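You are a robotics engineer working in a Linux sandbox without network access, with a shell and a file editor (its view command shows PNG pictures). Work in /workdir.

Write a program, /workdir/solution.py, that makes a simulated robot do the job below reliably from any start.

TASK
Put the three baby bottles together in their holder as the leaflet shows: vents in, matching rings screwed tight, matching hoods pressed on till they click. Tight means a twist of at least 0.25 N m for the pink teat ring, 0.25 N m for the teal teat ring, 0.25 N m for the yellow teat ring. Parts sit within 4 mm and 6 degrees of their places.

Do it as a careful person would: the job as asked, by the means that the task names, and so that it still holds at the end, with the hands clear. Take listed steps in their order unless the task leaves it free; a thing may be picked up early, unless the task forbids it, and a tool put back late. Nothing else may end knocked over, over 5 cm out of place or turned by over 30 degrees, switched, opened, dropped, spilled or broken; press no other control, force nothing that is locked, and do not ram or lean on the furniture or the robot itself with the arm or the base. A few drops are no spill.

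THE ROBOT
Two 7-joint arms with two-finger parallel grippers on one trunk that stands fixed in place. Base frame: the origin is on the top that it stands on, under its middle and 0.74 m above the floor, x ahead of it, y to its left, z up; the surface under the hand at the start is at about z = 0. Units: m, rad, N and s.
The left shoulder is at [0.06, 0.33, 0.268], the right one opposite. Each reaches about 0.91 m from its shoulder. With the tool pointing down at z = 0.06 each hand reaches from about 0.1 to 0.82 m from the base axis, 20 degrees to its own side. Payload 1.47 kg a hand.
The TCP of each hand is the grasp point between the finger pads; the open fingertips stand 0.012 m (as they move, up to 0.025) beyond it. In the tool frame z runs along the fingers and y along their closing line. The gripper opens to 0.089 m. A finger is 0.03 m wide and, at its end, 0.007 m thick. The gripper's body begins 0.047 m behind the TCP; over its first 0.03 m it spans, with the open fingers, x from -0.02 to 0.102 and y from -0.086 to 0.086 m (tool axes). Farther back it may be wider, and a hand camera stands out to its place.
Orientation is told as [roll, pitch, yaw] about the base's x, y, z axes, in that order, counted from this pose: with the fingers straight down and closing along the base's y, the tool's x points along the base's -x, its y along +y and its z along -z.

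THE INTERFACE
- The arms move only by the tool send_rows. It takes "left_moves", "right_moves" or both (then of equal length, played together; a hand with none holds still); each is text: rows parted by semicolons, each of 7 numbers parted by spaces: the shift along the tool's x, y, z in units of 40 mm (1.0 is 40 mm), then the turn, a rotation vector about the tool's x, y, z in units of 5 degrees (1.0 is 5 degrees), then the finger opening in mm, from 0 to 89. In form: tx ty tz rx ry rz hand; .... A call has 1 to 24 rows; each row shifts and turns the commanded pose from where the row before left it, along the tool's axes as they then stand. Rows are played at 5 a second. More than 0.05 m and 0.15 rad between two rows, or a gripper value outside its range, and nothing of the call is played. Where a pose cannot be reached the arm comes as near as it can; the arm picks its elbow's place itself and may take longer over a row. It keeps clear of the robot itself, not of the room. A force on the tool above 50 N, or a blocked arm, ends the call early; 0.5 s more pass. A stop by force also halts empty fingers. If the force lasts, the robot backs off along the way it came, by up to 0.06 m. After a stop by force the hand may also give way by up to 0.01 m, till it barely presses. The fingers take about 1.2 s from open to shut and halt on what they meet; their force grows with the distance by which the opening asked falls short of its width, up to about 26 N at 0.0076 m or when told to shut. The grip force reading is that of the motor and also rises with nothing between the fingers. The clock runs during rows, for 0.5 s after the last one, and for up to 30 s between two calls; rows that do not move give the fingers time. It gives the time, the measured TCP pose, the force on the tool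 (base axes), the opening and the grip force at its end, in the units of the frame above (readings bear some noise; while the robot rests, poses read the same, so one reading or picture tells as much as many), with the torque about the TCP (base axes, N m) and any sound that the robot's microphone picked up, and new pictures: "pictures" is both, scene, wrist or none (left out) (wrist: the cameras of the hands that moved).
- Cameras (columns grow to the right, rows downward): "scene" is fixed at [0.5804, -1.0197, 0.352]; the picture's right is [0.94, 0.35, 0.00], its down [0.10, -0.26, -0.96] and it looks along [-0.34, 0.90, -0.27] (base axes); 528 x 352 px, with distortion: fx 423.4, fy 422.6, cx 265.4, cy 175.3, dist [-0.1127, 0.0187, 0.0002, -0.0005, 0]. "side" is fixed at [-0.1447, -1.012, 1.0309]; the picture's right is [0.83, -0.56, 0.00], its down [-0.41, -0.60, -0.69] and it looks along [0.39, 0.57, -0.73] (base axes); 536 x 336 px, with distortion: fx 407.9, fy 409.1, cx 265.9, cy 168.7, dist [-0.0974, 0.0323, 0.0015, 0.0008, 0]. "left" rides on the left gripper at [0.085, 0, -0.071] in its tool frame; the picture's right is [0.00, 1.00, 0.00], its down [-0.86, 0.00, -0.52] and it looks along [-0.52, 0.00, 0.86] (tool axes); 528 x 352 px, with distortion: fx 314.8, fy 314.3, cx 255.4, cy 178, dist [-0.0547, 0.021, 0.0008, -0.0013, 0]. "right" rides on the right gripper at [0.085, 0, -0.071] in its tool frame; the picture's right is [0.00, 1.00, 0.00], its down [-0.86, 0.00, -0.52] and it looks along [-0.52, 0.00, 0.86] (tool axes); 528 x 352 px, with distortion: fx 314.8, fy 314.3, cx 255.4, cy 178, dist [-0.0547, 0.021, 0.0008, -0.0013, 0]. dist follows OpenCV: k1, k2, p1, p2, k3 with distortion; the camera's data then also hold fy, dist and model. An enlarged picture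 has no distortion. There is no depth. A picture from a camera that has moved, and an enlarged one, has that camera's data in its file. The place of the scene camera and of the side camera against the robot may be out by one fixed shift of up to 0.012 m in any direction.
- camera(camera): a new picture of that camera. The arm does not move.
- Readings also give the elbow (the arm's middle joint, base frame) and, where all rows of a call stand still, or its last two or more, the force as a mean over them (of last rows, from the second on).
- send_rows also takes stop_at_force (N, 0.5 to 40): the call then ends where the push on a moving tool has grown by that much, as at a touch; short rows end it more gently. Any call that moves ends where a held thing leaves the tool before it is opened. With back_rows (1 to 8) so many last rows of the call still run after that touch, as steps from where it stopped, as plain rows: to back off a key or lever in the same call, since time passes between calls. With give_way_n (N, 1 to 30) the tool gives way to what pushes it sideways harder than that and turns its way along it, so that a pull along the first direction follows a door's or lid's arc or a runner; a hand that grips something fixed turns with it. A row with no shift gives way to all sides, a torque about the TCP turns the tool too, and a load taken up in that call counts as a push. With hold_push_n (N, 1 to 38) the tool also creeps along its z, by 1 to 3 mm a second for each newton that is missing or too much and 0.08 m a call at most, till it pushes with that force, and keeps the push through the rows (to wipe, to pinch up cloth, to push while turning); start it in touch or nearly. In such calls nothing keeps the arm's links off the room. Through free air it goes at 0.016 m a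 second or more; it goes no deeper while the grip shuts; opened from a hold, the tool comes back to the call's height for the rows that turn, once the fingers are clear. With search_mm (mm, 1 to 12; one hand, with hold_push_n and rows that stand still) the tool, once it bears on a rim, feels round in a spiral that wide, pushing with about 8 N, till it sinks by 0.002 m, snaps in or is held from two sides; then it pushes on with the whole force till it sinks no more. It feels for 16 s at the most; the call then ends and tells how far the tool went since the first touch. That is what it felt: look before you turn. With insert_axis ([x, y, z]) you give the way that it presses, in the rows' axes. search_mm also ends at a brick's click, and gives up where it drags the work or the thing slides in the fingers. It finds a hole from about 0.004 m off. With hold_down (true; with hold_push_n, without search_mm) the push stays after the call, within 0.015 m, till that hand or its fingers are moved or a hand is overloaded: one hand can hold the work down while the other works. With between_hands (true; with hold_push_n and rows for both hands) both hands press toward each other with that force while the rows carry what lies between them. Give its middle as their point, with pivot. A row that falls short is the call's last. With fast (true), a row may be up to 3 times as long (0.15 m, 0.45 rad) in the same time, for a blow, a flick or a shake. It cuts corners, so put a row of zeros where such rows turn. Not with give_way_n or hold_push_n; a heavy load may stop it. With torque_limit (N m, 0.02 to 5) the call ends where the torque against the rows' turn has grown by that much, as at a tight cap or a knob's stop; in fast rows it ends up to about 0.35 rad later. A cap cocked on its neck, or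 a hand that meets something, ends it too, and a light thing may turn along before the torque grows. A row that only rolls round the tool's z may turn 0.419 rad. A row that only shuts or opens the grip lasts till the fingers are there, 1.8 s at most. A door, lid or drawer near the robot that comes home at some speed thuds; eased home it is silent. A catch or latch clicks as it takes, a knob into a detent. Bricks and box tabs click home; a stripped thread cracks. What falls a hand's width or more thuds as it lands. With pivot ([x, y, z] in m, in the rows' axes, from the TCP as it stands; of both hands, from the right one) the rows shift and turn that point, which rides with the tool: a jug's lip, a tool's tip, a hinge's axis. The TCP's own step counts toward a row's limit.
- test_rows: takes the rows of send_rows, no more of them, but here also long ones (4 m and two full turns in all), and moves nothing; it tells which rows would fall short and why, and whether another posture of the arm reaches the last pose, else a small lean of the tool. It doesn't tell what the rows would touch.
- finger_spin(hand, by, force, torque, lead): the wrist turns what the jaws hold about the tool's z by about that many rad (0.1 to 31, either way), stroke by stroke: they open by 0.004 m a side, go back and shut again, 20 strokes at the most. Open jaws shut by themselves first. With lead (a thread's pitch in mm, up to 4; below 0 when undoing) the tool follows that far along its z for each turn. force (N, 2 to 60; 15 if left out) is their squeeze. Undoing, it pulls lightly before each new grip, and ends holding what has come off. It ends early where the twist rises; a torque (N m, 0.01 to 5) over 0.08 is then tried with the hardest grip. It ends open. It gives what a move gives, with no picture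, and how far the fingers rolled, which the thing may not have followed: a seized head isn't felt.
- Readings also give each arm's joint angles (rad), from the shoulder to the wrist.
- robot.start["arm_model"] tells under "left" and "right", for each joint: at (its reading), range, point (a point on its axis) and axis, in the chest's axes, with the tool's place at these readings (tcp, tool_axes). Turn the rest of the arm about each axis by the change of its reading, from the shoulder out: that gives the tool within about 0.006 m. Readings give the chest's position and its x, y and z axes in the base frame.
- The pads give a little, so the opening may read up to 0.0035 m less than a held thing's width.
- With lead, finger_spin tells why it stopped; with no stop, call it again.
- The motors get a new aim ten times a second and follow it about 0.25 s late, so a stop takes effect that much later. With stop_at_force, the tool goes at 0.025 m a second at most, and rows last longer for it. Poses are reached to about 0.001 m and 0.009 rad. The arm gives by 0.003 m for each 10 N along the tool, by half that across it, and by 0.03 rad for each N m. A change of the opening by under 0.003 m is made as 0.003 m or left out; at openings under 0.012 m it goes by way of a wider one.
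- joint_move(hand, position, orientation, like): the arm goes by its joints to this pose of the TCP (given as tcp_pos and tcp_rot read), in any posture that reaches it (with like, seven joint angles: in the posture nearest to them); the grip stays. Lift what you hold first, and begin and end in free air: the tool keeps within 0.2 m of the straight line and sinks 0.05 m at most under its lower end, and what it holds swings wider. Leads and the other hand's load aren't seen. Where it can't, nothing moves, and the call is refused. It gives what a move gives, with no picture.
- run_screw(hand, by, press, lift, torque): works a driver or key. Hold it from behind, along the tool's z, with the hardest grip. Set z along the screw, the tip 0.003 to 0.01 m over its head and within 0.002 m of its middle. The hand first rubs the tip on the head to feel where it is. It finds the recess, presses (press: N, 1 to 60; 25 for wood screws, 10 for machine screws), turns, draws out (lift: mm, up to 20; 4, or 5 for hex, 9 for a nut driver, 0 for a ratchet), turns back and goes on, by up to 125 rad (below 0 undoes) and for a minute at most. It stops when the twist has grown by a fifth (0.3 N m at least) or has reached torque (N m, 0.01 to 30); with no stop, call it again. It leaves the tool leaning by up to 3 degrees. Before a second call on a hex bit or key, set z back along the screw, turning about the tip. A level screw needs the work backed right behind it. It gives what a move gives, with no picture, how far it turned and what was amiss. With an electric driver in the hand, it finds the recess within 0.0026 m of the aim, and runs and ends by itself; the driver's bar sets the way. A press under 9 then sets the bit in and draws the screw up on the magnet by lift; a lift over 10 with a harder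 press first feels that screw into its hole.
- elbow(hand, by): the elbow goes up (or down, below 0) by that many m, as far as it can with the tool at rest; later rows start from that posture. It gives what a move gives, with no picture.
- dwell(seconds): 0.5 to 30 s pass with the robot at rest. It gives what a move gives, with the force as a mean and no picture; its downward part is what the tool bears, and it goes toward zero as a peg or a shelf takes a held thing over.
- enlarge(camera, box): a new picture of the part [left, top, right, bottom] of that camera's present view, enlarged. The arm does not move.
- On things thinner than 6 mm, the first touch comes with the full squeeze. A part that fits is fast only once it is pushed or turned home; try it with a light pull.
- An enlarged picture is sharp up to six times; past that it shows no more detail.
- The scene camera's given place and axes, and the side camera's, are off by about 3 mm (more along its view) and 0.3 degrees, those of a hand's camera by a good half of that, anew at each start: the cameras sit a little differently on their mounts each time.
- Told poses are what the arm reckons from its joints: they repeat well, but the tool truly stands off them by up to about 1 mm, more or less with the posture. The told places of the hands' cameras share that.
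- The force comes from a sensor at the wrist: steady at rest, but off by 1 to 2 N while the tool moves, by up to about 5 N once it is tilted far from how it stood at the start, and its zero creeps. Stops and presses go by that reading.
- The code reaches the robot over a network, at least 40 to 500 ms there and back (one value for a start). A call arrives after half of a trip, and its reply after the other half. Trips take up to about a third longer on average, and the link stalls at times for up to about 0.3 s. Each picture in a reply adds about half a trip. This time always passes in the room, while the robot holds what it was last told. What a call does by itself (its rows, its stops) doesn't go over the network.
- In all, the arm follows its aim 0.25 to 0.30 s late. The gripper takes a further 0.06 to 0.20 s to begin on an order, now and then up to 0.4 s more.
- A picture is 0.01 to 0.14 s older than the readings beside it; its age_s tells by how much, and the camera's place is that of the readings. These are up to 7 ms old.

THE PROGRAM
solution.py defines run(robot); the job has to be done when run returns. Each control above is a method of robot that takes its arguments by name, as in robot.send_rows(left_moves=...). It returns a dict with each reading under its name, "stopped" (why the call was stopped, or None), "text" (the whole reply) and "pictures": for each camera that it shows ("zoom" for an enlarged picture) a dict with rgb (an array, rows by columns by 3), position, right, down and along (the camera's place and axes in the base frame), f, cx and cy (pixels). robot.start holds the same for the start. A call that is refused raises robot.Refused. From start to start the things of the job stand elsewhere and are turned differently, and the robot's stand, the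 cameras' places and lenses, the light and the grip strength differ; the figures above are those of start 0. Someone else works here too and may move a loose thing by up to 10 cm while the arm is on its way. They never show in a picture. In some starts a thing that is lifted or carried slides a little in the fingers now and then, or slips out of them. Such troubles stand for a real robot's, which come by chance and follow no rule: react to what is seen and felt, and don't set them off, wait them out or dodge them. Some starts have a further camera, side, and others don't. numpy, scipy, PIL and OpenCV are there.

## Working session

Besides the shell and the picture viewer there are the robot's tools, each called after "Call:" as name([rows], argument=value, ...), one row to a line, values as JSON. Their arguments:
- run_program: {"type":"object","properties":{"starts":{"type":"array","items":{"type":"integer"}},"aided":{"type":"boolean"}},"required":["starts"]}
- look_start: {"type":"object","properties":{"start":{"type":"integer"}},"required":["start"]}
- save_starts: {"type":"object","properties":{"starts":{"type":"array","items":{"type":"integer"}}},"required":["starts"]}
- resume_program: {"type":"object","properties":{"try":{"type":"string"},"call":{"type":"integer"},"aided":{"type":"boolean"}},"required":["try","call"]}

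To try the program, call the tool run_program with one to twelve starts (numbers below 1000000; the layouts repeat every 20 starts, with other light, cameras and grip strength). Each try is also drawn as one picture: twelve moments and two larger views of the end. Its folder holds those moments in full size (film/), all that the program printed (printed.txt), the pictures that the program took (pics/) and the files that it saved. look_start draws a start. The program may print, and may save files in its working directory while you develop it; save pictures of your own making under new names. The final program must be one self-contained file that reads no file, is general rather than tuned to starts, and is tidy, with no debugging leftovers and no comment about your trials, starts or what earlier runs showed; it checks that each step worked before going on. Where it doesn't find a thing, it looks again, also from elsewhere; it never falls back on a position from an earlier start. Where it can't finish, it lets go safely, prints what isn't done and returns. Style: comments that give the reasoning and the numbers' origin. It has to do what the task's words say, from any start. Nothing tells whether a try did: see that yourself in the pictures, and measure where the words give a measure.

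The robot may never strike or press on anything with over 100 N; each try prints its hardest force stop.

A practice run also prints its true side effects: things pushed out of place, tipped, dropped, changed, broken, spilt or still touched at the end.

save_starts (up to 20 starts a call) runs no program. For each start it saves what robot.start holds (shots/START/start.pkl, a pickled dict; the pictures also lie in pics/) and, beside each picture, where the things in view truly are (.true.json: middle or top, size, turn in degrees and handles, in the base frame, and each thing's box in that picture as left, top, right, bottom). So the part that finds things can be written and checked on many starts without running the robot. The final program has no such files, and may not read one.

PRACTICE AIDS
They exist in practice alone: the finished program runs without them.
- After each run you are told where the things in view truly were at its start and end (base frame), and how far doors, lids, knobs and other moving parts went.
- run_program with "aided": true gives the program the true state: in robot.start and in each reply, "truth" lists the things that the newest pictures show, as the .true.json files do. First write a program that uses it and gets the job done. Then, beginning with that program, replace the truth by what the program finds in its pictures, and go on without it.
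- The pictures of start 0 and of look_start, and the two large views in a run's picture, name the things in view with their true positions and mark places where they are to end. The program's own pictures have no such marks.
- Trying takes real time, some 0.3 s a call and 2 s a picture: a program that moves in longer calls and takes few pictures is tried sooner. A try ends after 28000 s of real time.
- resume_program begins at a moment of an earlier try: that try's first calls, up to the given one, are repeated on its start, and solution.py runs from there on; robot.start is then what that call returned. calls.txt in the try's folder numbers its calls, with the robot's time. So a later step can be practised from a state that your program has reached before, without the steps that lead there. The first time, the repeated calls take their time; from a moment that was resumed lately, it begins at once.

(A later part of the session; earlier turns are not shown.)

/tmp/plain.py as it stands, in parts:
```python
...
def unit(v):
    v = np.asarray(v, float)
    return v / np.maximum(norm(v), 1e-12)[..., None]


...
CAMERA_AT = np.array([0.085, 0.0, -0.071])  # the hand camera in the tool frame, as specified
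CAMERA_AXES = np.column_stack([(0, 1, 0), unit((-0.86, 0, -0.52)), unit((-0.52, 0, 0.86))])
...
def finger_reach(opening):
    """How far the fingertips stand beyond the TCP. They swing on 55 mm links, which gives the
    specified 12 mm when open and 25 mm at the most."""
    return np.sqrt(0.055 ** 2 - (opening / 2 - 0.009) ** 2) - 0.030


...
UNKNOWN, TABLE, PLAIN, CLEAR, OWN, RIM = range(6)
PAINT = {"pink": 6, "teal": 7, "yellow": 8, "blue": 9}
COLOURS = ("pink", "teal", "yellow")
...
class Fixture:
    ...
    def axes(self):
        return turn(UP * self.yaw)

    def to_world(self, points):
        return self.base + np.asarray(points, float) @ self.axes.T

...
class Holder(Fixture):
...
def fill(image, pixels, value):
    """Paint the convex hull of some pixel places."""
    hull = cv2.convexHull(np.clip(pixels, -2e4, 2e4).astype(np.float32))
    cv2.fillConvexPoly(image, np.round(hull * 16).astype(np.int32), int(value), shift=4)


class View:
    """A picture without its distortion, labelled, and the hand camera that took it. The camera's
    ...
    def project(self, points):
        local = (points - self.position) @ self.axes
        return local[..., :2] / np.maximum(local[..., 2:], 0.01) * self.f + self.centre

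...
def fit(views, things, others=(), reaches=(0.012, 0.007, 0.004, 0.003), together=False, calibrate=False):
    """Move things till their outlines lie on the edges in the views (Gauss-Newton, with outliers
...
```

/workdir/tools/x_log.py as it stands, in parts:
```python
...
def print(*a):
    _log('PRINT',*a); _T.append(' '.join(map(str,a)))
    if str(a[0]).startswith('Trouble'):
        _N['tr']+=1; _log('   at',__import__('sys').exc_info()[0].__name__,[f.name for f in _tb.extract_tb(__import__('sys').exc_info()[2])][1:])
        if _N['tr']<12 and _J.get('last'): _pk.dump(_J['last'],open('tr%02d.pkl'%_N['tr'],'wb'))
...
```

View /workdir/out/chk.png

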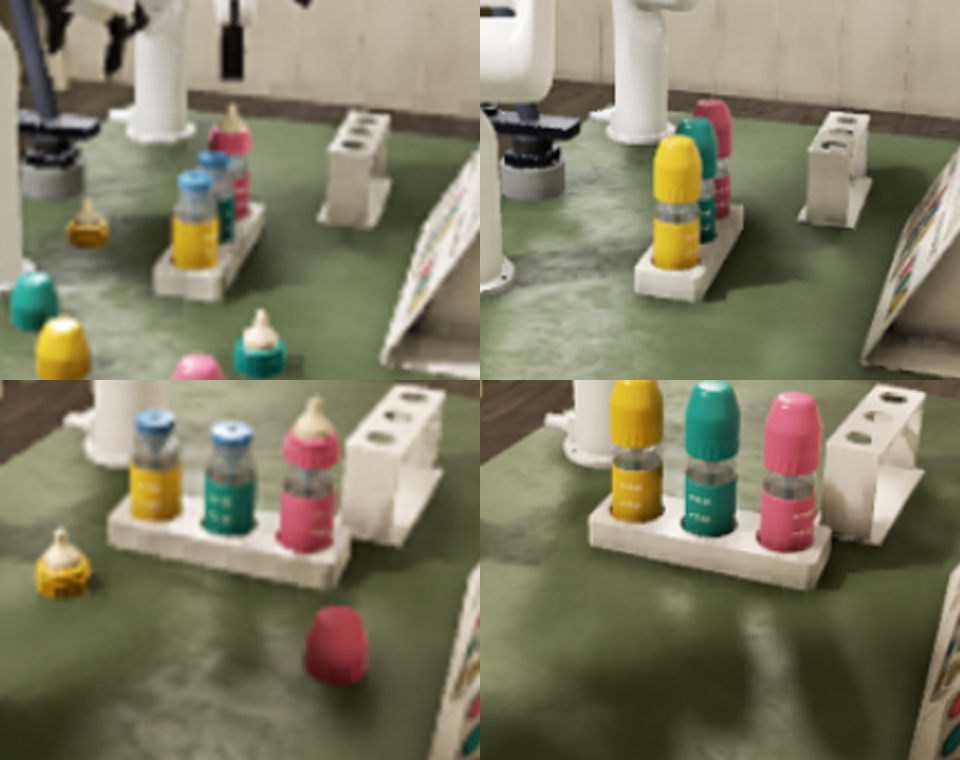

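View /workdir/out/lab.png

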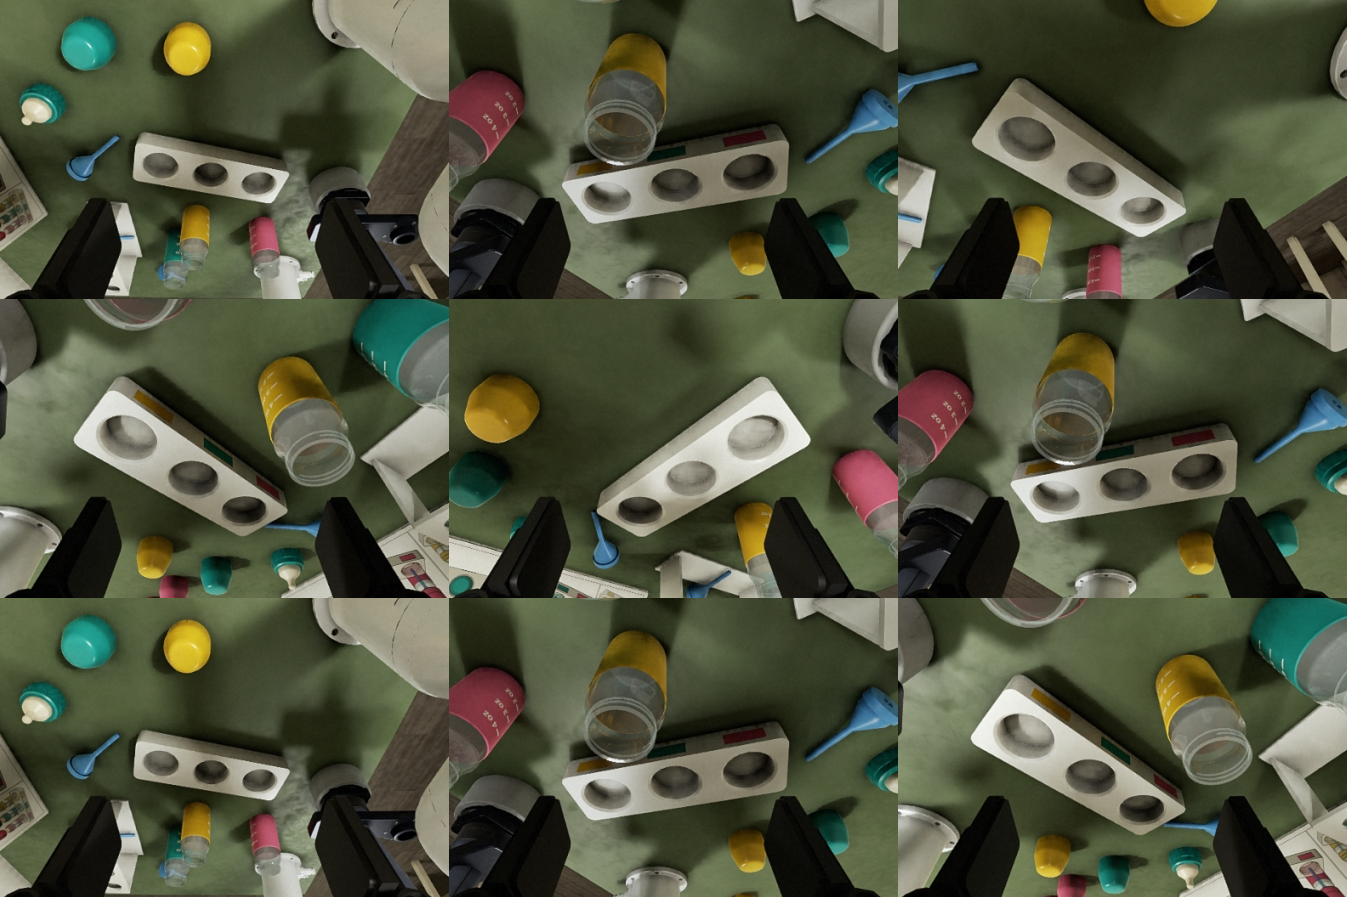

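```bash
cd /workdir; cat > /tmp/t31.py <<'EOF'
import sys,json,glob; sys.path.insert(0,'/tmp')
from plain import *
from PIL import Image
np.set_printoptions(precision=2,suppress=True,linewidth=200)
def load(f):
    d=json.load(open(f[:-4]+'.json')); d['rgb']=np.array(Image.open(f).convert('RGB'))
    A=np.column_stack([d['right'],d['down'],d['along']]); R=Rotation.from_matrix(A@CAMERA_AXES.T).as_matrix(); p=np.array(d['position'])-R@CAMERA_AT
    v=View(d,p,R,np.zeros(6)); v.rgb=cv2.undistort(d['rgb'],v.K,np.array(d['dist'])); op=.089
    pad, tip = op / 2 - 0.001, finger_reach(op) + 0.0015
    for side in (-1, 1):
        finger = [(x, side * (pad + out), tip - back) for x in (-0.0165, 0.0165) for out, back in ((0, 0), (0.01, 0), (0, 0.07), (0.02, 0.04), (0.04, 0.07))]
        fill(v.labels, v.project(p + finger @ R.T), UNKNOWN)
    return v
if __name__=='__main__':
    fs=sorted(f for f in glob.glob('/workdir/runs/048_start104/pics/*.png') if not f.split('/')[-1].startswith('000'))[:16]
    V=[load(f) for f in fs]; holder=Holder((.241,-.053),np.radians(166)); fit(V[:10],[holder])
    patch = np.stack(np.meshgrid(np.linspace(-0.012, 0.012, 5), [0], np.linspace(0.012, 0.02, 3)), -1).reshape(-1, 3); S=np.zeros((3,3))
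    for (f,view), side, well in itertools.product(zip(fs,V), (-1, 1), range(3)):
        points = holder.to_world(patch + [holder.WELLS[well], side * holder.BOXES[0][1][1], 0])
        facing = unit(view.position - points[0]) @ holder.axes[:, 1] * side
        pixels = view.project(points).round().astype(int)
        if facing > 0.15 and (pixels >= 0).all() and (pixels < view.size).all():
            labels = view.labels[pixels[:, 1], pixels[:, 0]]; s=np.array([facing * np.mean(labels == PAINT[colour]) for colour in COLOURS]); S[well]+=s
            c=np.median(view.image[pixels[:,1],pixels[:,0]],0)
            if side==-1: print(f[-13:],side,well,'%.2f'%facing,s,c.round(),cv2.cvtColor(np.float32(c/255)[None,None],cv2.COLOR_RGB2HSV)[0,0])
    print(S)
EOF
python /tmp/t31.py
```

```text
/027_left.png -1 0 0.62 [0.62 0.   0.  ] [65. 23. 27.] [354.38   0.65   0.25]
/027_left.png -1 1 0.61 [0. 0. 0.] [30. 28. 21.] [49.72  0.29  0.12]
/027_left.png -1 2 0.59 [0. 0. 0.] [21. 20. 16.] [50.15  0.22  0.08]
/029_left.png -1 0 0.37 [0.25 0.   0.  ] [72. 36. 37.] [358.23   0.5    0.28]
/029_left.png -1 1 0.37 [0. 0. 0.] [12. 24. 13.] [126.71   0.51   0.09]
/029_left.png -1 2 0.35 [0. 0. 0.] [45. 30.  6.] [36.44  0.86  0.18]
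/032_left.png -1 0 0.22 [0.09 0.   0.  ] [84. 52. 46.] [8.92 0.45 0.33]
/032_left.png -1 1 0.23 [0. 0. 0.] [25. 39. 22.] [108.68   0.43   0.15]
/032_left.png -1 2 0.23 [0. 0. 0.] [56. 38. 11.] [35.8   0.81  0.22]
040_right.png -1 0 0.62 [0.45 0.   0.  ] [40.  9. 11.] [357.54   0.77   0.16]
040_right.png -1 1 0.62 [0. 0. 0.] [ 2. 17. 10.] [151.55   0.88   0.07]
040_right.png -1 2 0.58 [0.   0.   0.15] [58. 42.  4.] [42.97  0.93  0.23]
045_right.png -1 0 0.40 [0.4 0.  0. ] [50. 14. 14.] [0.11 0.72 0.19]
045_right.png -1 1 0.46 [0.   0.09 0.  ] [ 3. 29. 14.] [144.32   0.89   0.12]
045_right.png -1 2 0.51 [0.   0.   0.34] [76. 51.  4.] [39.38  0.95  0.3 ]
050_right.png -1 0 0.62 [0.62 0.   0.  ] [43. 11. 12.] [357.38   0.75   0.17]
050_right.png -1 1 0.62 [0. 0. 0.] [ 3. 19. 11.] [152.15   0.85   0.07]
050_right.png -1 2 0.58 [0.   0.   0.23] [64. 47.  5.] [43.15  0.92  0.25]
[[2.43 0.   0.  ]
 [0.   0.09 0.  ]
 [0.   0.   0.73]]
```

```bash
cd /workdir; cmp solution.py /tmp/sol_048.py && echo same; wc -l solution.py src/*.py; ls runs | tail -5; grep -n "def read_labels" -A75 src/40_vision.py
```

```text
same
  2190 solution.py
    68 src/10_geometry.py
   180 src/20_arms.py
   284 src/30_things.py
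   405 src/40_vision.py
   317 src/50_motion.py
   263 src/60_eyes.py
   313 src/70_plans.py
   360 src/80_job.py
  4380 total
048_start107
048_start108
048_start109
048_start110
048_start112
335:def read_labels(views, holder):
336-    """The colours of the holder's wells from the labels on its side, or None if they don't show."""
337-    shown = np.zeros((3, 3))
338-    patch = np.stack(np.meshgrid(np.linspace(-0.012, 0.012, 5), [0], np.linspace(0.012, 0.02, 3)), -1).reshape(-1, 3)
339-    for view, side, well in itertools.product(views, (-1, 1), range(3)):
340-        points = holder.to_world(patch + [holder.WELLS[well], side * holder.BOXES[0][1][1], 0])
341-        facing = unit(view.position - points[0]) @ holder.axes[:, 1] * side
342-        pixels = view.project(points).round().astype(int)
343-        if facing > 0.15 and (pixels >= 0).all() and (pixels < view.size).all():
344-            labels = view.labels[pixels[:, 1], pixels[:, 0]]
345-            shown[well] += [facing * np.mean(labels == PAINT[colour]) for colour in COLOURS]
346-    ranked = sorted(itertools.permutations(range(3)), key=lambda order: -shown[range(3), order].sum())
347-    best, second = (shown[range(3), order].sum() for order in ranked[:2])
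348-    return [COLOURS[i] for i in ranked[0]] if best - second > 0.3 and best > 1.3 * second else None
349-
350-
351-def strays(view, paint, things):
352-    """The blobs of a colour that none of the things accounts for: (area, pixel of the middle)."""
353-    left = np.uint8((view.labels == paint) & ~view.backdrop)
354-    for drawing in (view.drawing(thing) for thing in things if paint in thing.paints):
355-        if drawing:
356-            left[drawing[0]][drawing[1] > 0] = 0
357-    _, _, stats, centres = cv2.connectedComponentsWithStats(left)
358-    for pixels, centre in zip(stats[1:, cv2.CC_STAT_AREA], centres[1:]):
359-        spot = view.on_plane(centre, 0.025)
360-        area = pixels / view.scale(spot) ** 2
361-        if 2.5e-4 < area < 0.02 and norm(spot[:2]) < 1.0:  # from a quarter of a vent to four bottles
362-            yield area, centre
363-
364-
365-def find_parts(views, wanted, others, resting=True):
366-    """Look for loose parts and put them where they are seen. Each stray blob of their colour is
367-    matched with each way that they can lie, and the best matches are fitted in all views."""
368-    for paint in sorted({part.paint for part in wanted}):
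369-        missing, candidates = [part for part in wanted if part.paint == paint], []
370-        kinds = list({part.shape: part for part in missing}.values())
371-        blobs = [(area, view, centre) for view in views for area, centre in strays(view, paint, others)]
372-        for _, view, centre in sorted(blobs, key=lambda blob: -blob[0])[:30 if resting else 4]:
373-            explained = [guess for _, sure, guess in candidates if sure > 0.85]
374-            if all(norm(centre - c) > 6 for _, c in strays(view, paint, others + explained)):
375-                continue
376-            guesses = sorted(blob_guesses(view, centre, kinds, resting), key=lambda g: -np.subtract(*view.votes(g)))
377-            best = sorted(guesses[:8 if resting else 120], key=lambda g: -evidence(views, g)[0])[:2 if resting else 5]
378-            for guess in best + [g for g in guesses if g.tilt == 0 and resting and g not in best]:
379-                fit(views, [guess], others)
380-                candidates.append((match(views, guess, others), evidence(views, guess)[1], guess))
381-        for amount, sure, guess in sorted(candidates, key=lambda candidate: -candidate[0]):
382-            part = next((part for part in missing if part.shape is guess.shape), None)
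383-            core = guess.spheres()[:, :3]
384-            apart = all(thing.distance(core).min() > -0.002 for thing in others
385-                        if not (guess.hollow and thing.paint == PAINT["blue"]) and (resting or not thing.hollow))
386-            if part and amount > 0.4 and sure > 0.55 and apart:
387-                part.put(best_rest(views, guess, others))
388-                missing.remove(part)
389-                others = others + [part]
390-
391-
392-def blob_guesses(view, centre, kinds, resting):
393-    """Poses of each kind of part, placed so that its colour's middle shows at a pixel: either as
394-    it can rest on the table, or at any tilt and height, as it might lie on other things."""
395-    for kind in kinds:
396-        for tilt, towards in kind.shape.postures() if resting else kind.shape.postures(np.linspace(0, np.pi, 7), 12):
397-            for height in (0,) if resting else (0.005, 0.032, 0.07, 0.12):
398-                guess = kind.rested(tilt, towards)
399-                guess.move(view.on_plane(centre, guess.middle[2] + height) - guess.middle)
400-                guess.resting, drawing, z = resting, view.drawing(guess), guess.middle[2]
401-                rows, cols = np.nonzero(drawing[1] == guess.paint) if drawing else ((), ())
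402-                if len(rows):
403-                    drawn = [cols.mean() + drawing[0][1].start, rows.mean() + drawing[0][0].start]
404-                    guess.move(view.on_plane(centre, z) - view.on_plane(drawn, z))
405-                    yield guess
```

```bash
cd /workdir; grep -n "def read_holder" -A60 src/60_eyes.py; grep -n "def classify" -A45 src/40_vision.py; cat /tmp/t31.py
```

```text
218:    def read_holder(self, views):
219-        """The labels are on one of the holder's long sides; look at either till they can be read."""
220-        holder = self.scene.holder
221-        for aside, side in itertools.product((0, 0.5, -0.5), (1, -1)):
222-            holder.order = read_labels(views, holder)
223-            if holder.order:
224-                return
225-            bearings = holder.yaw - side * np.pi / 2 + aside + np.array([0, 0.25, -0.25])
226-            label = holder.to_world([0, side * 0.042, 0.016])
227-            views += self.look_at(label, bearings, (0.7, 0.5, 0.35), (0.36, 0.3, 0.44))
228-        raise Trouble("the holder's labels can't be read")
229-
230-    # --- close by
231-
232-    def close_view(self, hand, point):
233-        p, R = self.mover.pose(hand)
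234-        return self.view(hand, depth=norm(point - p - R @ CAMERA_AT) + 0.02)
235-
236-    def well_shows(self, view, colour):
237-        """Is a well's stack where it is believed to be, or else the holder? None if neither is in sight."""
238-        scene, holder = self.scene, self.scene.holder
239-        shown = self.stack_shows([view], scene.stacks[colour]) if scene.stacks[colour] else None
240-        if shown is not None:
241-            return shown
242-        fitted, others = Holder(holder.base, holder.yaw), [thing for thing in scene.things() if thing is not holder]
243-        fit([view], [fitted], others, reaches=(0.007, 0.004, 0.003))
244-        near, looked = edge_counts([view], fitted, others)
245-        if looked < self.ENOUGH:
246-            return None
247-        if near < 0.4 * looked or norm(fitted.base - holder.base) > 0.008:
248-            return False
249-        if not scene.stacks[colour]:
250-            holder.base, holder.yaw = fitted.base, fitted.yaw
251-        return True
252-
253-    def check_round(self, view, point):
254-        """Make sure that nothing within the hand's sweep of a point has come or gone."""
255-        things = self.scene.things()
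256-        gone = [part for part in self.scene.loose() if part.seen and norm((part.middle - point)[:2]) < 0.15
257-                and np.subtract(*view.votes(part)) < -0.3]
258-        come = [centre for paint in PAINT.values() for area, centre in strays(view, paint, things)
259-                if area > 6e-4 and norm((view.on_plane(centre, 0.03) - point)[:2]) < 0.15]
260-        if gone or come:
261-            raise Trouble("something has been moved")
262-
263-
6:def classify(rgb):
7-    """Label each pixel. The hue bands leave some 8 degrees round what the plastics show in warm and
8-    in cool light. Table and white differ in 3 log G - 2 log R - log B, which the light's warmth
9-    hardly changes: it is about 0.5 for the green table and 0 for white."""
10-    smooth = cv2.GaussianBlur(rgb, (0, 0), 0.8)
11-    hue, sat, val = cv2.split(cv2.cvtColor(smooth.astype(np.float32) / 255, cv2.COLOR_RGB2HSV))
12-    labels = np.where(np.log(smooth + np.float32(4)) @ np.float32([-2, 3, -1]) > 0.24, TABLE, PLAIN).astype(np.uint8)
13-    # The table's deep shadows come near yellow in warm light, so yellow has to be brighter.
14-    for colour, low, high, pale, dark in (("pink", 322, 368, 0.2, 0.14), ("teal", 135, 184, 0.38, 0.12),
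15-                                          ("yellow", 28, 62, 0.58, 0.27), ("blue", 184, 230, 0.2, 0.14)):
16-        labels[((hue - low) % 360 < high - low) & (sat > pale) & (val > dark)] = PAINT[colour]
17-    return labels
18-
19-
20-def fill(image, pixels, value):
21-    """Paint the convex hull of some pixel places."""
22-    hull = cv2.convexHull(np.clip(pixels, -2e4, 2e4).astype(np.float32))
23-    cv2.fillConvexPoly(image, np.round(hull * 16).astype(np.int32), int(value), shift=4)
24-
25-
26-class View:
27-    """A picture without its distortion, labelled, and the hand camera that took it. The camera's
28-    place is reckoned from the tool's pose (p, R), so that seeing and reaching share their errors.
29-    mount: that camera's error of place and turn, in its own axes, shared by all its views."""
30-
31-    def __init__(self, picture, p, R, mount):
32-        self.f = np.array([picture["f"], picture.get("fy", picture["f"])])
33-        self.centre = np.array([picture["cx"], picture["cy"]])
34-        self.K = np.array([[self.f[0], 0, self.centre[0]], [0, self.f[1], self.centre[1]], [0, 0, 1]])
35-        distortion = np.array(picture.get("dist", np.zeros(5)), float)
36-        rgb = cv2.undistort(np.ascontiguousarray(picture["rgb"]), self.K, distortion)
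37-        self.image, self.labels = cv2.GaussianBlur(rgb.astype(np.float32), (0, 0), 0.6), classify(rgb)
38-        self.size = np.array(rgb.shape[1::-1])
39-        self.backdrop = np.zeros(self.labels.shape, bool)  # where colours are not those of parts
40-        self.told = p + R @ CAMERA_AT, R @ CAMERA_AXES
41-        self.mount, self.error = mount, np.zeros(6)  # the error is the arm's own in this posture
42-        self.place()
43-
44-    def place(self):
45-        error = self.mount + self.error
46-        self.position, self.axes = self.told[0] + self.told[1] @ error[:3], self.told[1] @ turn(error[3:])
47-
48-    def project(self, points):
49-        local = (points - self.position) @ self.axes
50-        return local[..., :2] / np.maximum(local[..., 2:], 0.01) * self.f + self.centre
51-
import sys,json,glob; sys.path.insert(0,'/tmp')
from plain import *
from PIL import Image
np.set_printoptions(precision=2,suppress=True,linewidth=200)
def load(f):
    d=json.load(open(f[:-4]+'.json')); d['rgb']=np.array(Image.open(f).convert('RGB'))
    A=np.column_stack([d['right'],d['down'],d['along']]); R=Rotation.from_matrix(A@CAMERA_AXES.T).as_matrix(); p=np.array(d['position'])-R@CAMERA_AT
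    v=View(d,p,R,np.zeros(6)); v.rgb=cv2.undistort(d['rgb'],v.K,np.array(d['dist'])); op=.089
    pad, tip = op / 2 - 0.001, finger_reach(op) + 0.0015
    for side in (-1, 1):
        finger = [(x, side * (pad + out), tip - back) for x in (-0.0165, 0.0165) for out, back in ((0, 0), (0.01, 0), (0, 0.07), (0.02, 0.04), (0.04, 0.07))]
        fill(v.labels, v.project(p + finger @ R.T), UNKNOWN)
    return v
if __name__=='__main__':
    fs=sorted(f for f in glob.glob('/workdir/runs/048_start104/pics/*.png') if not f.split('/')[-1].startswith('000'))[:16]
    V=[load(f) for f in fs]; holder=Holder((.241,-.053),np.radians(166)); fit(V[:10],[holder])
    patch = np.stack(np.meshgrid(np.linspace(-0.012, 0.012, 5), [0], np.linspace(0.012, 0.02, 3)), -1).reshape(-1, 3); S=np.zeros((3,3))
    for (f,view), side, well in itertools.product(zip(fs,V), (-1, 1), range(3)):
        points = holder.to_world(patch + [holder.WELLS[well], side * holder.BOXES[0][1][1], 0])
        facing = unit(view.position - points[0]) @ holder.axes[:, 1] * side
        pixels = view.project(points).round().astype(int)
        if facing > 0.15 and (pixels >= 0).all() and (pixels < view.size).all():
            labels = view.labels[pixels[:, 1], pixels[:, 0]]; s=np.array([facing * np.mean(labels == PAINT[colour]) for colour in COLOURS]); S[well]+=s
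            c=np.median(view.image[pixels[:,1],pixels[:,0]],0)
            if side==-1: print(f[-13:],side,well,'%.2f'%facing,s,c.round(),cv2.cvtColor(np.float32(c/255)[None,None],cv2.COLOR_RGB2HSV)[0,0])
    print(S)
```

```bash
cd /workdir; ls runs/048_start104 runs/048_start104/pics | head -40; head -30 runs/048_start104/printed.txt; ls runs | wc -l; ls runs | grep -E "^(039|042|048)" | tr '\n' ' '; python3 /tmp/t31.py
```

```text
runs/048_start104:
calls.txt
film
film.png
pics
printed.txt
solution.py

runs/048_start104/pics:
000_left.json
000_left.png
000_right.json
000_right.png
000_scene.json
000_scene.png
000_side.json
000_side.png
007_right.json
007_right.png
009_right.json
009_right.png
012_right.json
012_right.png
014_right.json
014_right.png
017_right.json
017_right.png
022_left.json
022_left.png
024_left.json
024_left.png
027_left.json
027_left.png
029_left.json
029_left.png
032_left.json
032_left.png
038_right.json
038_right.png
040_right.json
Trouble: the holder's labels can't be read.
Trouble: the holder's labels can't be read.
Trouble: the right arm was stopped: stopped (right hand): the held thing left the tool; the commanded pose is now the measured one.
Trouble: the pink bottle has slipped out.
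Trouble: the teal bottle does not go down.
Trouble: the teal bottle is a little off.
The pink teat ring is tight, at 0.45 N m.
The teal teat ring is tight, at 0.39 N m.
The yellow teat ring is tight, at 0.47 N m.
All three bottles are put together.
153
039_start60 039_start61 039_start62 039_start63 039_start64 039_start65 039_start66 039_start67 039_start70 039_start71 039_start73 039_start79 042_start68 042_start69 042_start72 042_start74 042_start75 042_start76 042_start77 042_start78 042_start85 042_start90 042_start91 042_start99 048_start100 048_start101 048_start102 048_start103 048_start104 048_start105 048_start106 048_start107 048_start108 048_start109 048_start110 048_start112 /027_left.png -1 0 0.62 [0.62 0.   0.  ] [65. 23. 27.] [354.38   0.65   0.25]
/027_left.png -1 1 0.61 [0. 0. 0.] [30. 28. 21.] [49.72  0.29  0.12]
/027_left.png -1 2 0.59 [0. 0. 0.] [21. 20. 16.] [50.15  0.22  0.08]
/029_left.png -1 0 0.37 [0.25 0.   0.  ] [72. 36. 37.] [358.23   0.5    0.28]
/029_left.png -1 1 0.37 [0. 0. 0.] [12. 24. 13.] [126.71   0.51   0.09]
/029_left.png -1 2 0.35 [0. 0. 0.] [45. 30.  6.] [36.44  0.86  0.18]
/032_left.png -1 0 0.22 [0.09 0.   0.  ] [84. 52. 46.] [8.92 0.45 0.33]
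/032_left.png -1 1 0.23 [0. 0. 0.] [25. 39. 22.] [108.68   0.43   0.15]
/032_left.png -1 2 0.23 [0. 0. 0.] [56. 38. 11.] [35.8   0.81  0.22]
040_right.png -1 0 0.62 [0.45 0.   0.  ] [40.  9. 11.] [357.54   0.77   0.16]
040_right.png -1 1 0.62 [0. 0. 0.] [ 2. 17. 10.] [151.55   0.88   0.07]
040_right.png -1 2 0.58 [0.   0.   0.15] [58. 42.  4.] [42.97  0.93  0.23]
045_right.png -1 0 0.40 [0.4 0.  0. ] [50. 14. 14.] [0.11 0.72 0.19]
045_right.png -1 1 0.46 [0.   0.09 0.  ] [ 3. 29. 14.] [144.32   0.89   0.12]
045_right.png -1 2 0.51 [0.   0.   0.34] [76. 51.  4.] [39.38  0.95  0.3 ]
050_right.png -1 0 0.62 [0.62 0.   0.  ] [43. 11. 12.] [357.38   0.75   0.17]
050_right.png -1 1 0.62 [0. 0. 0.] [ 3. 19. 11.] [152.15   0.85   0.07]
050_right.png -1 2 0.58 [0.   0.   0.23] [64. 47.  5.] [43.15  0.92  0.25]
[[2.43 0.   0.  ]
 [0.   0.09 0.  ]
 [0.   0.   0.73]]
```

```bash
cd /workdir; cat src/60_eyes.py
```

```text
# ----------------------------------------------------------------------------- looking


class Eyes:
    """Keeps the scene up to date with the hand cameras, which see best and can be taken anywhere."""

    # For the left arm: the camera's place, and the bearing and slant of its view in degrees.
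    # With their mirror images, these views show the table from both sides, past the arms' feet.
    SURVEY = [((0.22, 0.50, 0.50), 0, 20), ((0.42, 0.52, 0.48), 180, 28), ((0.48, 0.33, 0.50), -90, 15),
              ((0.42, 0.14, 0.48), 180, 28), ((0.20, 0.12, 0.50), 0, 22)]
    NOOKS = [(0.0, 0.55), (0.0, 0.15), (0.55, 0.3), (0.55, 0.65), (0.25, 0.72), (0.45, 0.05), (-0.08, 0.33)]
    ENOUGH = 40  # points of an outline, 3 pixels apart, to tell by whether a thing is there

    def __init__(self, mover):
        self.mover, self.scene = mover, mover.scene
        self.mounts = {hand: np.zeros(6) for hand in HANDS}
        self.calibrated = False

    # --- taking views

    def view(self, hand, depth=2.0):
        """A picture, with the robot blanked out as far as it is nearer than depth. A part in the
        hand is measured, and then blanked out too."""
        mover, (p, R) = self.mover, self.mover.pose(hand)
        view = View(mover.robot.camera(camera=hand)["pictures"][hand], p, R, self.mounts[hand])
        pad, tip = mover.opening(hand) / 2 - 0.001, finger_reach(mover.opening(hand)) + 0.0015
        for side in (-1, 1):
            finger = [(x, side * (pad + out), tip - back) for x in (-0.0165, 0.0165)
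                      for out, back in ((0, 0), (0.01, 0), (0, 0.07), (0.02, 0.04), (0.04, 0.07))]
            fill(view.labels, view.project(p + finger @ R.T), UNKNOWN)
        hold = mover.load[hand]
        if hold:
            if hold.shape is HOOD:  # its thin wall gives in the grip
                hold.pinch[1] = max(1 - mover.opening(hand) / hold.width, 0)
            view.labels[view.mask(self.measure_load(view, hold, p, R))] = UNKNOWN
        for arm in HANDS:
            centres, radii = mover.body(arm)
            near = norm(centres - view.position) - radii < depth
            if arm == hand:
                near[len(ARM_SPHERES) - 4:] = False  # its own wrist is behind the camera
            view.hide(centres[near], radii[near])
        self.set_backdrop(view)
        return view

    def set_backdrop(self, view):
        for thing in filter(None, (self.scene.mast, self.scene.leaflet)):
            view.backdrop |= view.mask(thing)

    @staticmethod
    def measure_load(view, hold, p, R):
        """Where the part now sits in the fingers. Mostly it has stayed put; only if its outline is
        not there is it sought further off, and swung about the pads. A vent's flange that faces the
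        camera shows the same ellipse at two slants, so there a swing needs much more to speak for it."""
        best, doubt = hold.carried(p, R, slide=0.001), 0.7 if hold.shape is VENT and hold.lean > 0.4 else 0.1
        grip, axis = best.at(hold.z), best.axis
        fit([view], [best], reaches=(0.003, 0.002, 0.0015))
        most = max(edge_support([view], best) + 0.17, 0.5)
        for swing in (0, 0.25, -0.25, 0.55, -0.55) if most < 0.9 else ():
            part = hold.carried(p, R)
            part.move(np.zeros(3), R[:, 1] * swing)
            part.move(grip - part.at(hold.z))
            fit([view], [part], reaches=(0.012, 0.008, 0.006, 0.004, 0.003, 0.002, 0.0015))
            support = edge_support([view], part) - doubt * angle_between(part.axis, axis)
            if support > most:
                best, most = part, support
        hold.base, hold.axis = (best.base - p) @ R, best.axis @ R
        return best

    def look_from(self, hand, places, alongs, rolls=(0, 0.3, -0.3, 0.6, -0.6)):
        """Take a camera to the handiest of these places. Gives a list of one view, or of none."""
        mover, rolls = self.mover, np.array(rolls)
        mover.use(hand)
        poses = [camera_poses(place, along, rolls) for place, along in zip(places, alongs)]
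        q, index = mover.arms[hand].solve(*(np.concatenate(column) for column in zip(*poses)), swivels=(0, 0.6, -0.6))
        cost = norm((q - mover.joints(hand)) * JOINT_WEIGHTS) + np.abs(q[:, 2]) + 3 * np.abs(rolls[index % len(rolls)])
        clear = mover.slack(hand, q).min(1) >= 0 if len(q) else []
        handiest = [q[i] for i in np.argsort(cost) if clear[i]][:3]
        return [self.view(hand)] if any(mover.travel(hand, posture) for posture in handiest) else []

    def look_at(self, point, bearings, slants=(0.5, 0.25), distances=(0.38,)):
        """One view of a point along one of the bearings, if either camera can get it."""
        things = [thing for thing in self.scene.things() if thing.distance(point[None])[0] > 0.003]
        for slant, hand in itertools.product(slants, HANDS[::1 if point[1] > 0 else -1]):
            alongs = [heading(bearing) * np.sin(slant) - UP * np.cos(slant) for bearing in bearings]
            sights = [(point - along * far, along) for along in alongs for far in distances
                      if not hidden(point[None], point - along * far, things)[0]]
            views = self.look_from(hand, *zip(*sights), rolls=(0, 0.5, -0.5, 1.2, -1.2, np.pi)) if sights else []
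            if views:
                return views
        return []

    def look_round(self, point):
        """Views of a point from three sides."""
        first = self.mover.random.uniform(0, 2.1)
        return [view for k in range(3) for view in self.look_at(point, first + 2.1 * k + np.array([0, 0.5, -0.5]))]

    # --- the whole table

    def survey(self):
        """Look the table over, and bring the scene into line with what shows."""
        scene, mover, views = self.scene, self.mover, []
        for hand in sorted(HANDS, key=lambda hand: -norm(mover.joints(hand) - mover.parked(hand))):
            side = mover.arms[hand].side
            for place, bearing, slant in self.SURVEY:
                along = heading(side * np.radians(bearing)) * np.sin(np.radians(slant)) - UP * np.cos(np.radians(slant))
                views += self.look_from(hand, [np.array(place) * [1, side, 1]], [along])
        self.find_fixtures(views)
        self.check_parts(views)
        find_parts(views, self.missing(), scene.things())
        if not self.calibrated:
            fit(views, [thing for thing in scene.things() if thing is not scene.leaflet], scene.things(),
                reaches=(0.008, 0.006, 0.005, 0.004, 0.003, 0.003), calibrate=True)
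            self.calibrated = True
        if scene.holder.order is None:
            self.read_holder(views)
        self.search(views)

    def find_fixtures(self, views):
        scene = self.scene
        scene.leaflet = find_fixture(views, Leaflet) or scene.leaflet
        for view in views:
            self.set_backdrop(view)
        others = [thing for thing in scene.things() if thing not in (scene.holder, scene.stand)]
        if scene.holder:
            self.follow_holder(views)
        else:
            scene.holder = find_fixture(views, Holder, others)
        if not scene.holder:
            for y in (0.2, -0.2):
                views += self.look_round(np.array([0.25, y, 0.0]))
            scene.holder = find_fixture(views, Holder, others)
        if not scene.holder:
            raise Trouble("the holder is not to be seen")
        scene.stand = find_fixture(views, Stand, others + [scene.holder]) or scene.stand

    def follow_holder(self, views):
        """Fit the holder anew, or find it if it has been moved; what is in it goes along."""
        scene, holder = self.scene, self.scene.holder
        before, others = Holder(holder.base, holder.yaw), [thing for thing in scene.things() if thing is not holder]
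        fit(views, [holder], others)
        if edge_support(views, holder, others) < 0.5:
            found = find_fixture(views, Holder, [thing for thing in others if isinstance(thing, Fixture)]) or before
            holder.base, holder.yaw = found.base, before.yaw + wrap(2 * (found.yaw - before.yaw)) / 2
        if norm(holder.base - before.base) + 0.1 * abs(holder.yaw - before.yaw) > 0.003:
            for part in itertools.chain(*scene.stacks.values()):
                part.base = holder.to_world((part.base - before.base) @ before.axes)

    def check_parts(self, views):
        """Forget the places of the parts that are no longer there. One that sits askew in its well
        counts as loose again."""
        for part in self.scene.loose():
            part.seen = part.seen and self.shows(views, part)
        for stack in self.scene.stacks.values():
            while stack and self.stack_shows(views, stack) is False:
                part = stack.pop()
                part.resting = part.fast = False
                part.seen = self.shows(views, part) and part.tilt > 0.07

    def find_in_wells(self, views):
        """A missing part may be in its seat, where little of it shows."""
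        scene = self.scene
        for part, colour in itertools.product(scene.loose(), COLOURS):
            if not part.seen and scene.fits(part, colour):
                seat = scene.seat(part, colour)
                if self.stack_shows(views, scene.stacks[colour] + [seat], least=0.5):
                    part.put(seat)
                    scene.stacks[colour].append(part)

    def shows(self, views, part, within=0.03):
        """Fit a part where it is believed to be. Is it there?"""
        others, fitted = [thing for thing in self.scene.things() if thing is not part], part.copy(resting=part.resting)
        fit(views, [fitted], others)
        fitted = best_rest(views, fitted, others)
        amount, sure = evidence(views, fitted)
        there = amount > 0.15 and sure > 0.5 and edge_support(views, fitted, others) > 0.3
        if there and norm(fitted.middle - part.middle) < within:
            part.put(fitted)
            return True
        return False

    def stack_shows(self, views, stack, least=0.3):
        """The same for the parts in a well, which has 2 mm of play. The one on top has to show its
        outline; None if too little of that is in sight to tell."""
        others, fitted = [thing for thing in self.scene.things() if thing not in stack], [part.copy() for part in stack]
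        fit(views, fitted, others, reaches=(0.007, 0.004, 0.003, 0.002), together=True)
        counts = [edge_counts(views, part, others + fitted) for part in fitted]
        top_shows = counts[-1][1] >= self.ENOUGH
        near, looked = counts[-1] if top_shows else np.sum(counts, 0)
        if looked < self.ENOUGH:
            return None
        shift = (fitted[0].base - stack[0].base) * [1, 1, 0]
        if len(views) == 1:  # the more one view slants, the less it tells about the distance
            sight = unit(stack[-1].middle - views[0].position) * [1, 1, 0]
            shift -= sight * (shift @ sight)
        if near < least * looked or norm(shift) > 0.006:
            return False
        for part in stack:
            part.base = part.base + shift
        return True if top_shows else None

    def missing(self):
        held = [hold.part for hold in self.mover.load.values() if hold]
        return [part for part in self.scene.parts if not part.seen and part not in held]

    def search(self, views):
        """Find the parts whose places are unknown: in the views at hand, then from round where they
        were last, then in the nooks that those views show badly."""
        last = [part.middle * [1, 1, 0] for part in self.missing() if part.base.any()]
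        nooks = [np.array([x, side * y, 0.0]) for side in (1, -1) for x, y in self.NOOKS]
        for spots in ([], last, nooks):
            if self.missing():
                for spot in spots:
                    views += self.look_round(spot) if spots is last else self.look_at(spot, np.arange(8) * np.pi / 4)
                self.find_in_wells(views)
                find_parts(views, self.missing(), self.scene.things())
                find_parts(views, self.missing(), self.scene.things(), resting=False)

    def read_holder(self, views):
        """The labels are on one of the holder's long sides; look at either till they can be read."""
        holder = self.scene.holder
        for aside, side in itertools.product((0, 0.5, -0.5), (1, -1)):
            holder.order = read_labels(views, holder)
            if holder.order:
                return
            bearings = holder.yaw - side * np.pi / 2 + aside + np.array([0, 0.25, -0.25])
            label = holder.to_world([0, side * 0.042, 0.016])
            views += self.look_at(label, bearings, (0.7, 0.5, 0.35), (0.36, 0.3, 0.44))
        raise Trouble("the holder's labels can't be read")

    # --- close by

    def close_view(self, hand, point):
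        p, R = self.mover.pose(hand)
        return self.view(hand, depth=norm(point - p - R @ CAMERA_AT) + 0.02)

    def well_shows(self, view, colour):
        """Is a well's stack where it is believed to be, or else the holder? None if neither is in sight."""
        scene, holder = self.scene, self.scene.holder
        shown = self.stack_shows([view], scene.stacks[colour]) if scene.stacks[colour] else None
        if shown is not None:
            return shown
        fitted, others = Holder(holder.base, holder.yaw), [thing for thing in scene.things() if thing is not holder]
        fit([view], [fitted], others, reaches=(0.007, 0.004, 0.003))
        near, looked = edge_counts([view], fitted, others)
        if looked < self.ENOUGH:
            return None
        if near < 0.4 * looked or norm(fitted.base - holder.base) > 0.008:
            return False
        if not scene.stacks[colour]:
            holder.base, holder.yaw = fitted.base, fitted.yaw
        return True

    def check_round(self, view, point):
        """Make sure that nothing within the hand's sweep of a point has come or gone."""
        things = self.scene.things()
        gone = [part for part in self.scene.loose() if part.seen and norm((part.middle - point)[:2]) < 0.15
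                and np.subtract(*view.votes(part)) < -0.3]
        come = [centre for paint in PAINT.values() for area, centre in strays(view, paint, things)
                if area > 6e-4 and norm((view.on_plane(centre, 0.03) - point)[:2]) < 0.15]
        if gone or come:
            raise Trouble("something has been moved")
```

```bash
cd /workdir; sed -n 1,60p src/40_vision.py | head -5; sed -n 51,135p src/40_vision.py; grep -n "def hidden" -A14 src/*.py; grep -n "def find_fixture" -A32 src/40_vision.py; grep -n "PAINT\b.*=\|^COLOURS\|^TABLE" src/*.py
```

```text
# ----------------------------------------------------------------------------- reading pictures

DISC = cv2.getStructuringElement(cv2.MORPH_ELLIPSE, (5, 5))



    def rays(self, pixels):
        flat = (pixels - self.centre) / self.f
        return np.concatenate([flat, np.ones_like(flat[..., :1])], -1) @ self.axes.T

    def on_plane(self, pixel, height):
        ray = self.rays(np.asarray(pixel, float))
        return self.position + ray * (height - self.position[2]) / min(ray[2], -0.05)

    def scale(self, point):
        """Pixels per metre at a point."""
        return self.f[0] / max((point - self.position) @ self.axes[:, 2], 0.01)

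    def hide(self, centres, radii):
        """Blank out what these spheres cover."""
        ahead = (centres - self.position) @ self.axes[:, 2] > radii + 0.005
        sight = unit(centres[ahead] - self.position)
        a = unit(np.cross(sight, self.axes[:, 1]))
        circles = heading(np.arange(12) * np.pi / 6) @ np.stack([a, np.cross(sight, a), sight], 1)
        for rim in centres[ahead, None] + 1.1 * radii[ahead, None, None] * circles:
            fill(self.labels, self.project(rim), UNKNOWN)

    def mask(self, thing):
        """The pixels that a thing covers, with two more all round."""
        covered = np.zeros(self.labels.shape, np.uint8)
        for _, points in thing.pieces():
            if ((points - self.position) @ self.axes[:, 2]).max() > 0.01:
                fill(covered, self.project(points), 1)
        return cv2.dilate(covered, DISC) > 0

    def far_first(self, thing):
        return sorted(thing.pieces(), key=lambda piece: -norm(piece[1].mean(0) - self.position))

    def drawing(self, thing):
        """The window round a thing, the labels that it would show there, and the share of it that
        falls inside the picture. None if it is out of view."""
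        pieces = self.far_first(thing)
        pixels = [self.project(points) for _, points in pieces]
        rim, every = int(min(0.006 * self.scale(thing.middle), 20)) + 5, np.vstack(pixels)
        low, high = np.floor(every.min(0)) - rim, np.ceil(every.max(0)) + rim + 1
        corner, far = np.maximum(low, 0).astype(int), np.minimum(high, self.size).astype(int)
        if (far <= corner).any():
            return None
        drawn = np.zeros((far - corner)[::-1], np.uint8)
        for (look, _), piece in zip(pieces, pixels):
            fill(drawn, piece - corner, look)
        if isinstance(thing, Part) and thing.shape in (RING, HOOD) and (self.position - thing.base) @ thing.axis < 0:
            # Its mouth faces the camera, and may be too dark to show a colour.
            mouth = thing.base + 0.025 * heading(np.arange(16) * np.pi / 8) @ frame_about(thing.axis).T
            fill(drawn, self.project(mouth) - corner, CLEAR)
        grown = cv2.dilate(drawn, cv2.getStructuringElement(cv2.MORPH_ELLIPSE, (2 * rim + 1, 2 * rim + 1)))
        drawn[(grown > 0) & (drawn == 0)] = RIM
        return np.s_[corner[1]:far[1], corner[0]:far[0]], drawn, np.prod(far - corner) / np.prod(high - low)

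    def votes(self, thing):
        """For and against a thing being there, as shares of its area. Other things may stand in
        front of it, so only the bare table, or its colour where none should be, speaks against it."""
        drawing = self.drawing(thing)
        if drawing is None:
            return np.zeros(2)
        window, drawn, share = drawing
        # Colours bleed by two pixels, so nothing that near a border counts against it.
        inner = cv2.morphologyEx(drawn, cv2.MORPH_GRADIENT, DISC) == 0
        pairs, own = drawn * 10 + self.labels[window], thing.paint
        count, clash = (np.bincount(p.ravel(), minlength=100).reshape(10, 10) for p in (pairs, pairs[inner]))
        good, bad, area = count[own, own], clash[own, TABLE] + 2 * clash[RIM, own], count[own].sum()
        if own != PLAIN:  # a ring's teat counts as far as the ring itself shows
            good += count[PLAIN, PLAIN] * good / max(area, 1)
            bad += clash[PLAIN, own] + clash[PLAIN, TABLE] + clash[own, PLAIN] / 4
            area += count[PLAIN].sum() + count[CLEAR].sum() / 6
        return np.array([good, bad]) * share / max(area, 30)

    def outline(self, thing):
        """Points on a thing's outline: in space, in the picture, their outward normals and looks."""
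        hulls = []
        for look, points in self.far_first(thing):
            pixels = self.project(points)
            order = cv2.convexHull(np.clip(pixels, -2e4, 2e4).astype(np.float32), returnPoints=False)[:, 0]
            step = np.roll(pixels[order], -1, 0) - pixels[order]
            hulls.append((look, points[order], pixels[order], norm(step), unit(step[:, ::-1] * [1, -1])))
        found = []
        for i, (look, points, pixels, lengths, normals) in enumerate(hulls):
            ends = np.cumsum(lengths + 1e-9)  # far outside the picture, a hull may shrink to a point
            along = np.linspace(0, ends[-1], int(np.clip(ends[-1] / 3, 8, 150)), endpoint=False)
            edge = np.searchsorted(ends, along, side="right")
src/40_vision.py:188:def hidden(points, camera, things):
src/40_vision.py-189-    """Which points lie behind one of the things: each line of sight is walked in safe steps."""
src/40_vision.py-190-    covered = np.zeros(len(points), bool)
src/40_vision.py-191-    if len(points) == 0:
src/40_vision.py-192-        return covered
src/40_vision.py-193-    way, far, middle = unit(camera - points), norm(camera - points), points.mean(0)
src/40_vision.py-194-    for thing in things:
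src/40_vision.py-195-        offset, sight = thing.middle - middle, unit(camera - middle)
src/40_vision.py-196-        spread = norm(points - middle).max() + (0.065 if isinstance(thing, Part) else 0.3)
src/40_vision.py-197-        if norm(offset - sight * max(offset @ sight, 0)) < spread:
src/40_vision.py-198-            walked = np.full(len(points), 0.002)
src/40_vision.py-199-            for _ in range(8):
src/40_vision.py-200-                gap = thing.distance(points + way * walked[:, None])
src/40_vision.py-201-                covered |= gap < 0.0005
src/40_vision.py-202-                walked = np.minimum(walked + np.maximum(1.3 * gap, 0.004), far)
262:def find_fixture(views, kind, others=()):
263-    """A white thing of that kind in its place, or None. The views are laid onto the plane of its
264-    first box's top, where that face is white in all of them and has table round it in at least one."""
265-    cell, corner, size = 0.004, np.array([-0.15, -0.8]), (270, 400)
266-    (_, _, z), half, _ = kind.BOXES[0]
267-    white, seen, table = np.zeros((3, *size[::-1]), np.float32)
268-    cols, rows = np.arange(size[0]), np.arange(size[1])[:, None]
269-    for view in views:
270-        plane = np.column_stack([(cell, 0, 0), (0, cell, 0), np.append(corner, z + half[2]) - view.position])
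271-        H = view.K @ view.axes.T @ plane
272-        labels = cv2.warpPerspective(view.labels, H, size, flags=cv2.INTER_NEAREST | cv2.WARP_INVERSE_MAP)
273-        labels[cols * H[2, 0] + rows * H[2, 1] < -H[2, 2]] = UNKNOWN  # behind the camera
274-        white += (labels == PLAIN) - 2.0 * (labels == TABLE)
275-        seen += labels != UNKNOWN
276-        table = np.maximum(table, labels == TABLE)
277-    white /= np.maximum(seen, 1)
278-    grid = np.stack(np.meshgrid(*[np.arange(-62, 63) * cell] * 2), -1)
279-    scores, yaws = [], np.radians(np.arange(*kind.YAWS, 4))
280-    for yaw in yaws:
281-        out = (np.abs(grid @ turn(UP * yaw)[:2, :2]) - half[:2]).max(-1)
282-        face, strip = np.float32(out < 0), np.float32((out > 0.002) & (out < 0.016))
283-        scores.append(cv2.filter2D(white, -1, face / face.sum()) + cv2.filter2D(table, -1, strip / strip.sum()))
284-    scores, best, most = np.array(scores), None, 0
285-    scores[:, :, (corner[0] + cell * cols < kind.NEAREST) | (corner[0] + cell * cols > 0.85)] = -9
286-    for _ in range(6):
287-        k, row, col = np.unravel_index(scores.argmax(), scores.shape)
288-        scores[:, max(row - 12, 0):row + 13, max(col - 12, 0):col + 13] = -9
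289-        guess = kind(corner + cell * np.array([col, row]), yaws[k])
290-        if all(norm(guess.base - o.base) > 0.07 for o in others if isinstance(o, Fixture)):
291-            fit(views, [guess], others, reaches=(0.016, 0.012, 0.009, 0.007, 0.005, 0.003))
292-            # A stretch of wall or floor may match as closely, but only with a little of the outline.
293-            support = edge_support(views, guess, others)
294-            amount = edge_support(views, guess, others, doubt=1000)
src/30_things.py:5:PAINT = {"pink": 6, "teal": 7, "yellow": 8, "blue": 9}
src/30_things.py:6:COLOURS = ("pink", "teal", "yellow")
```

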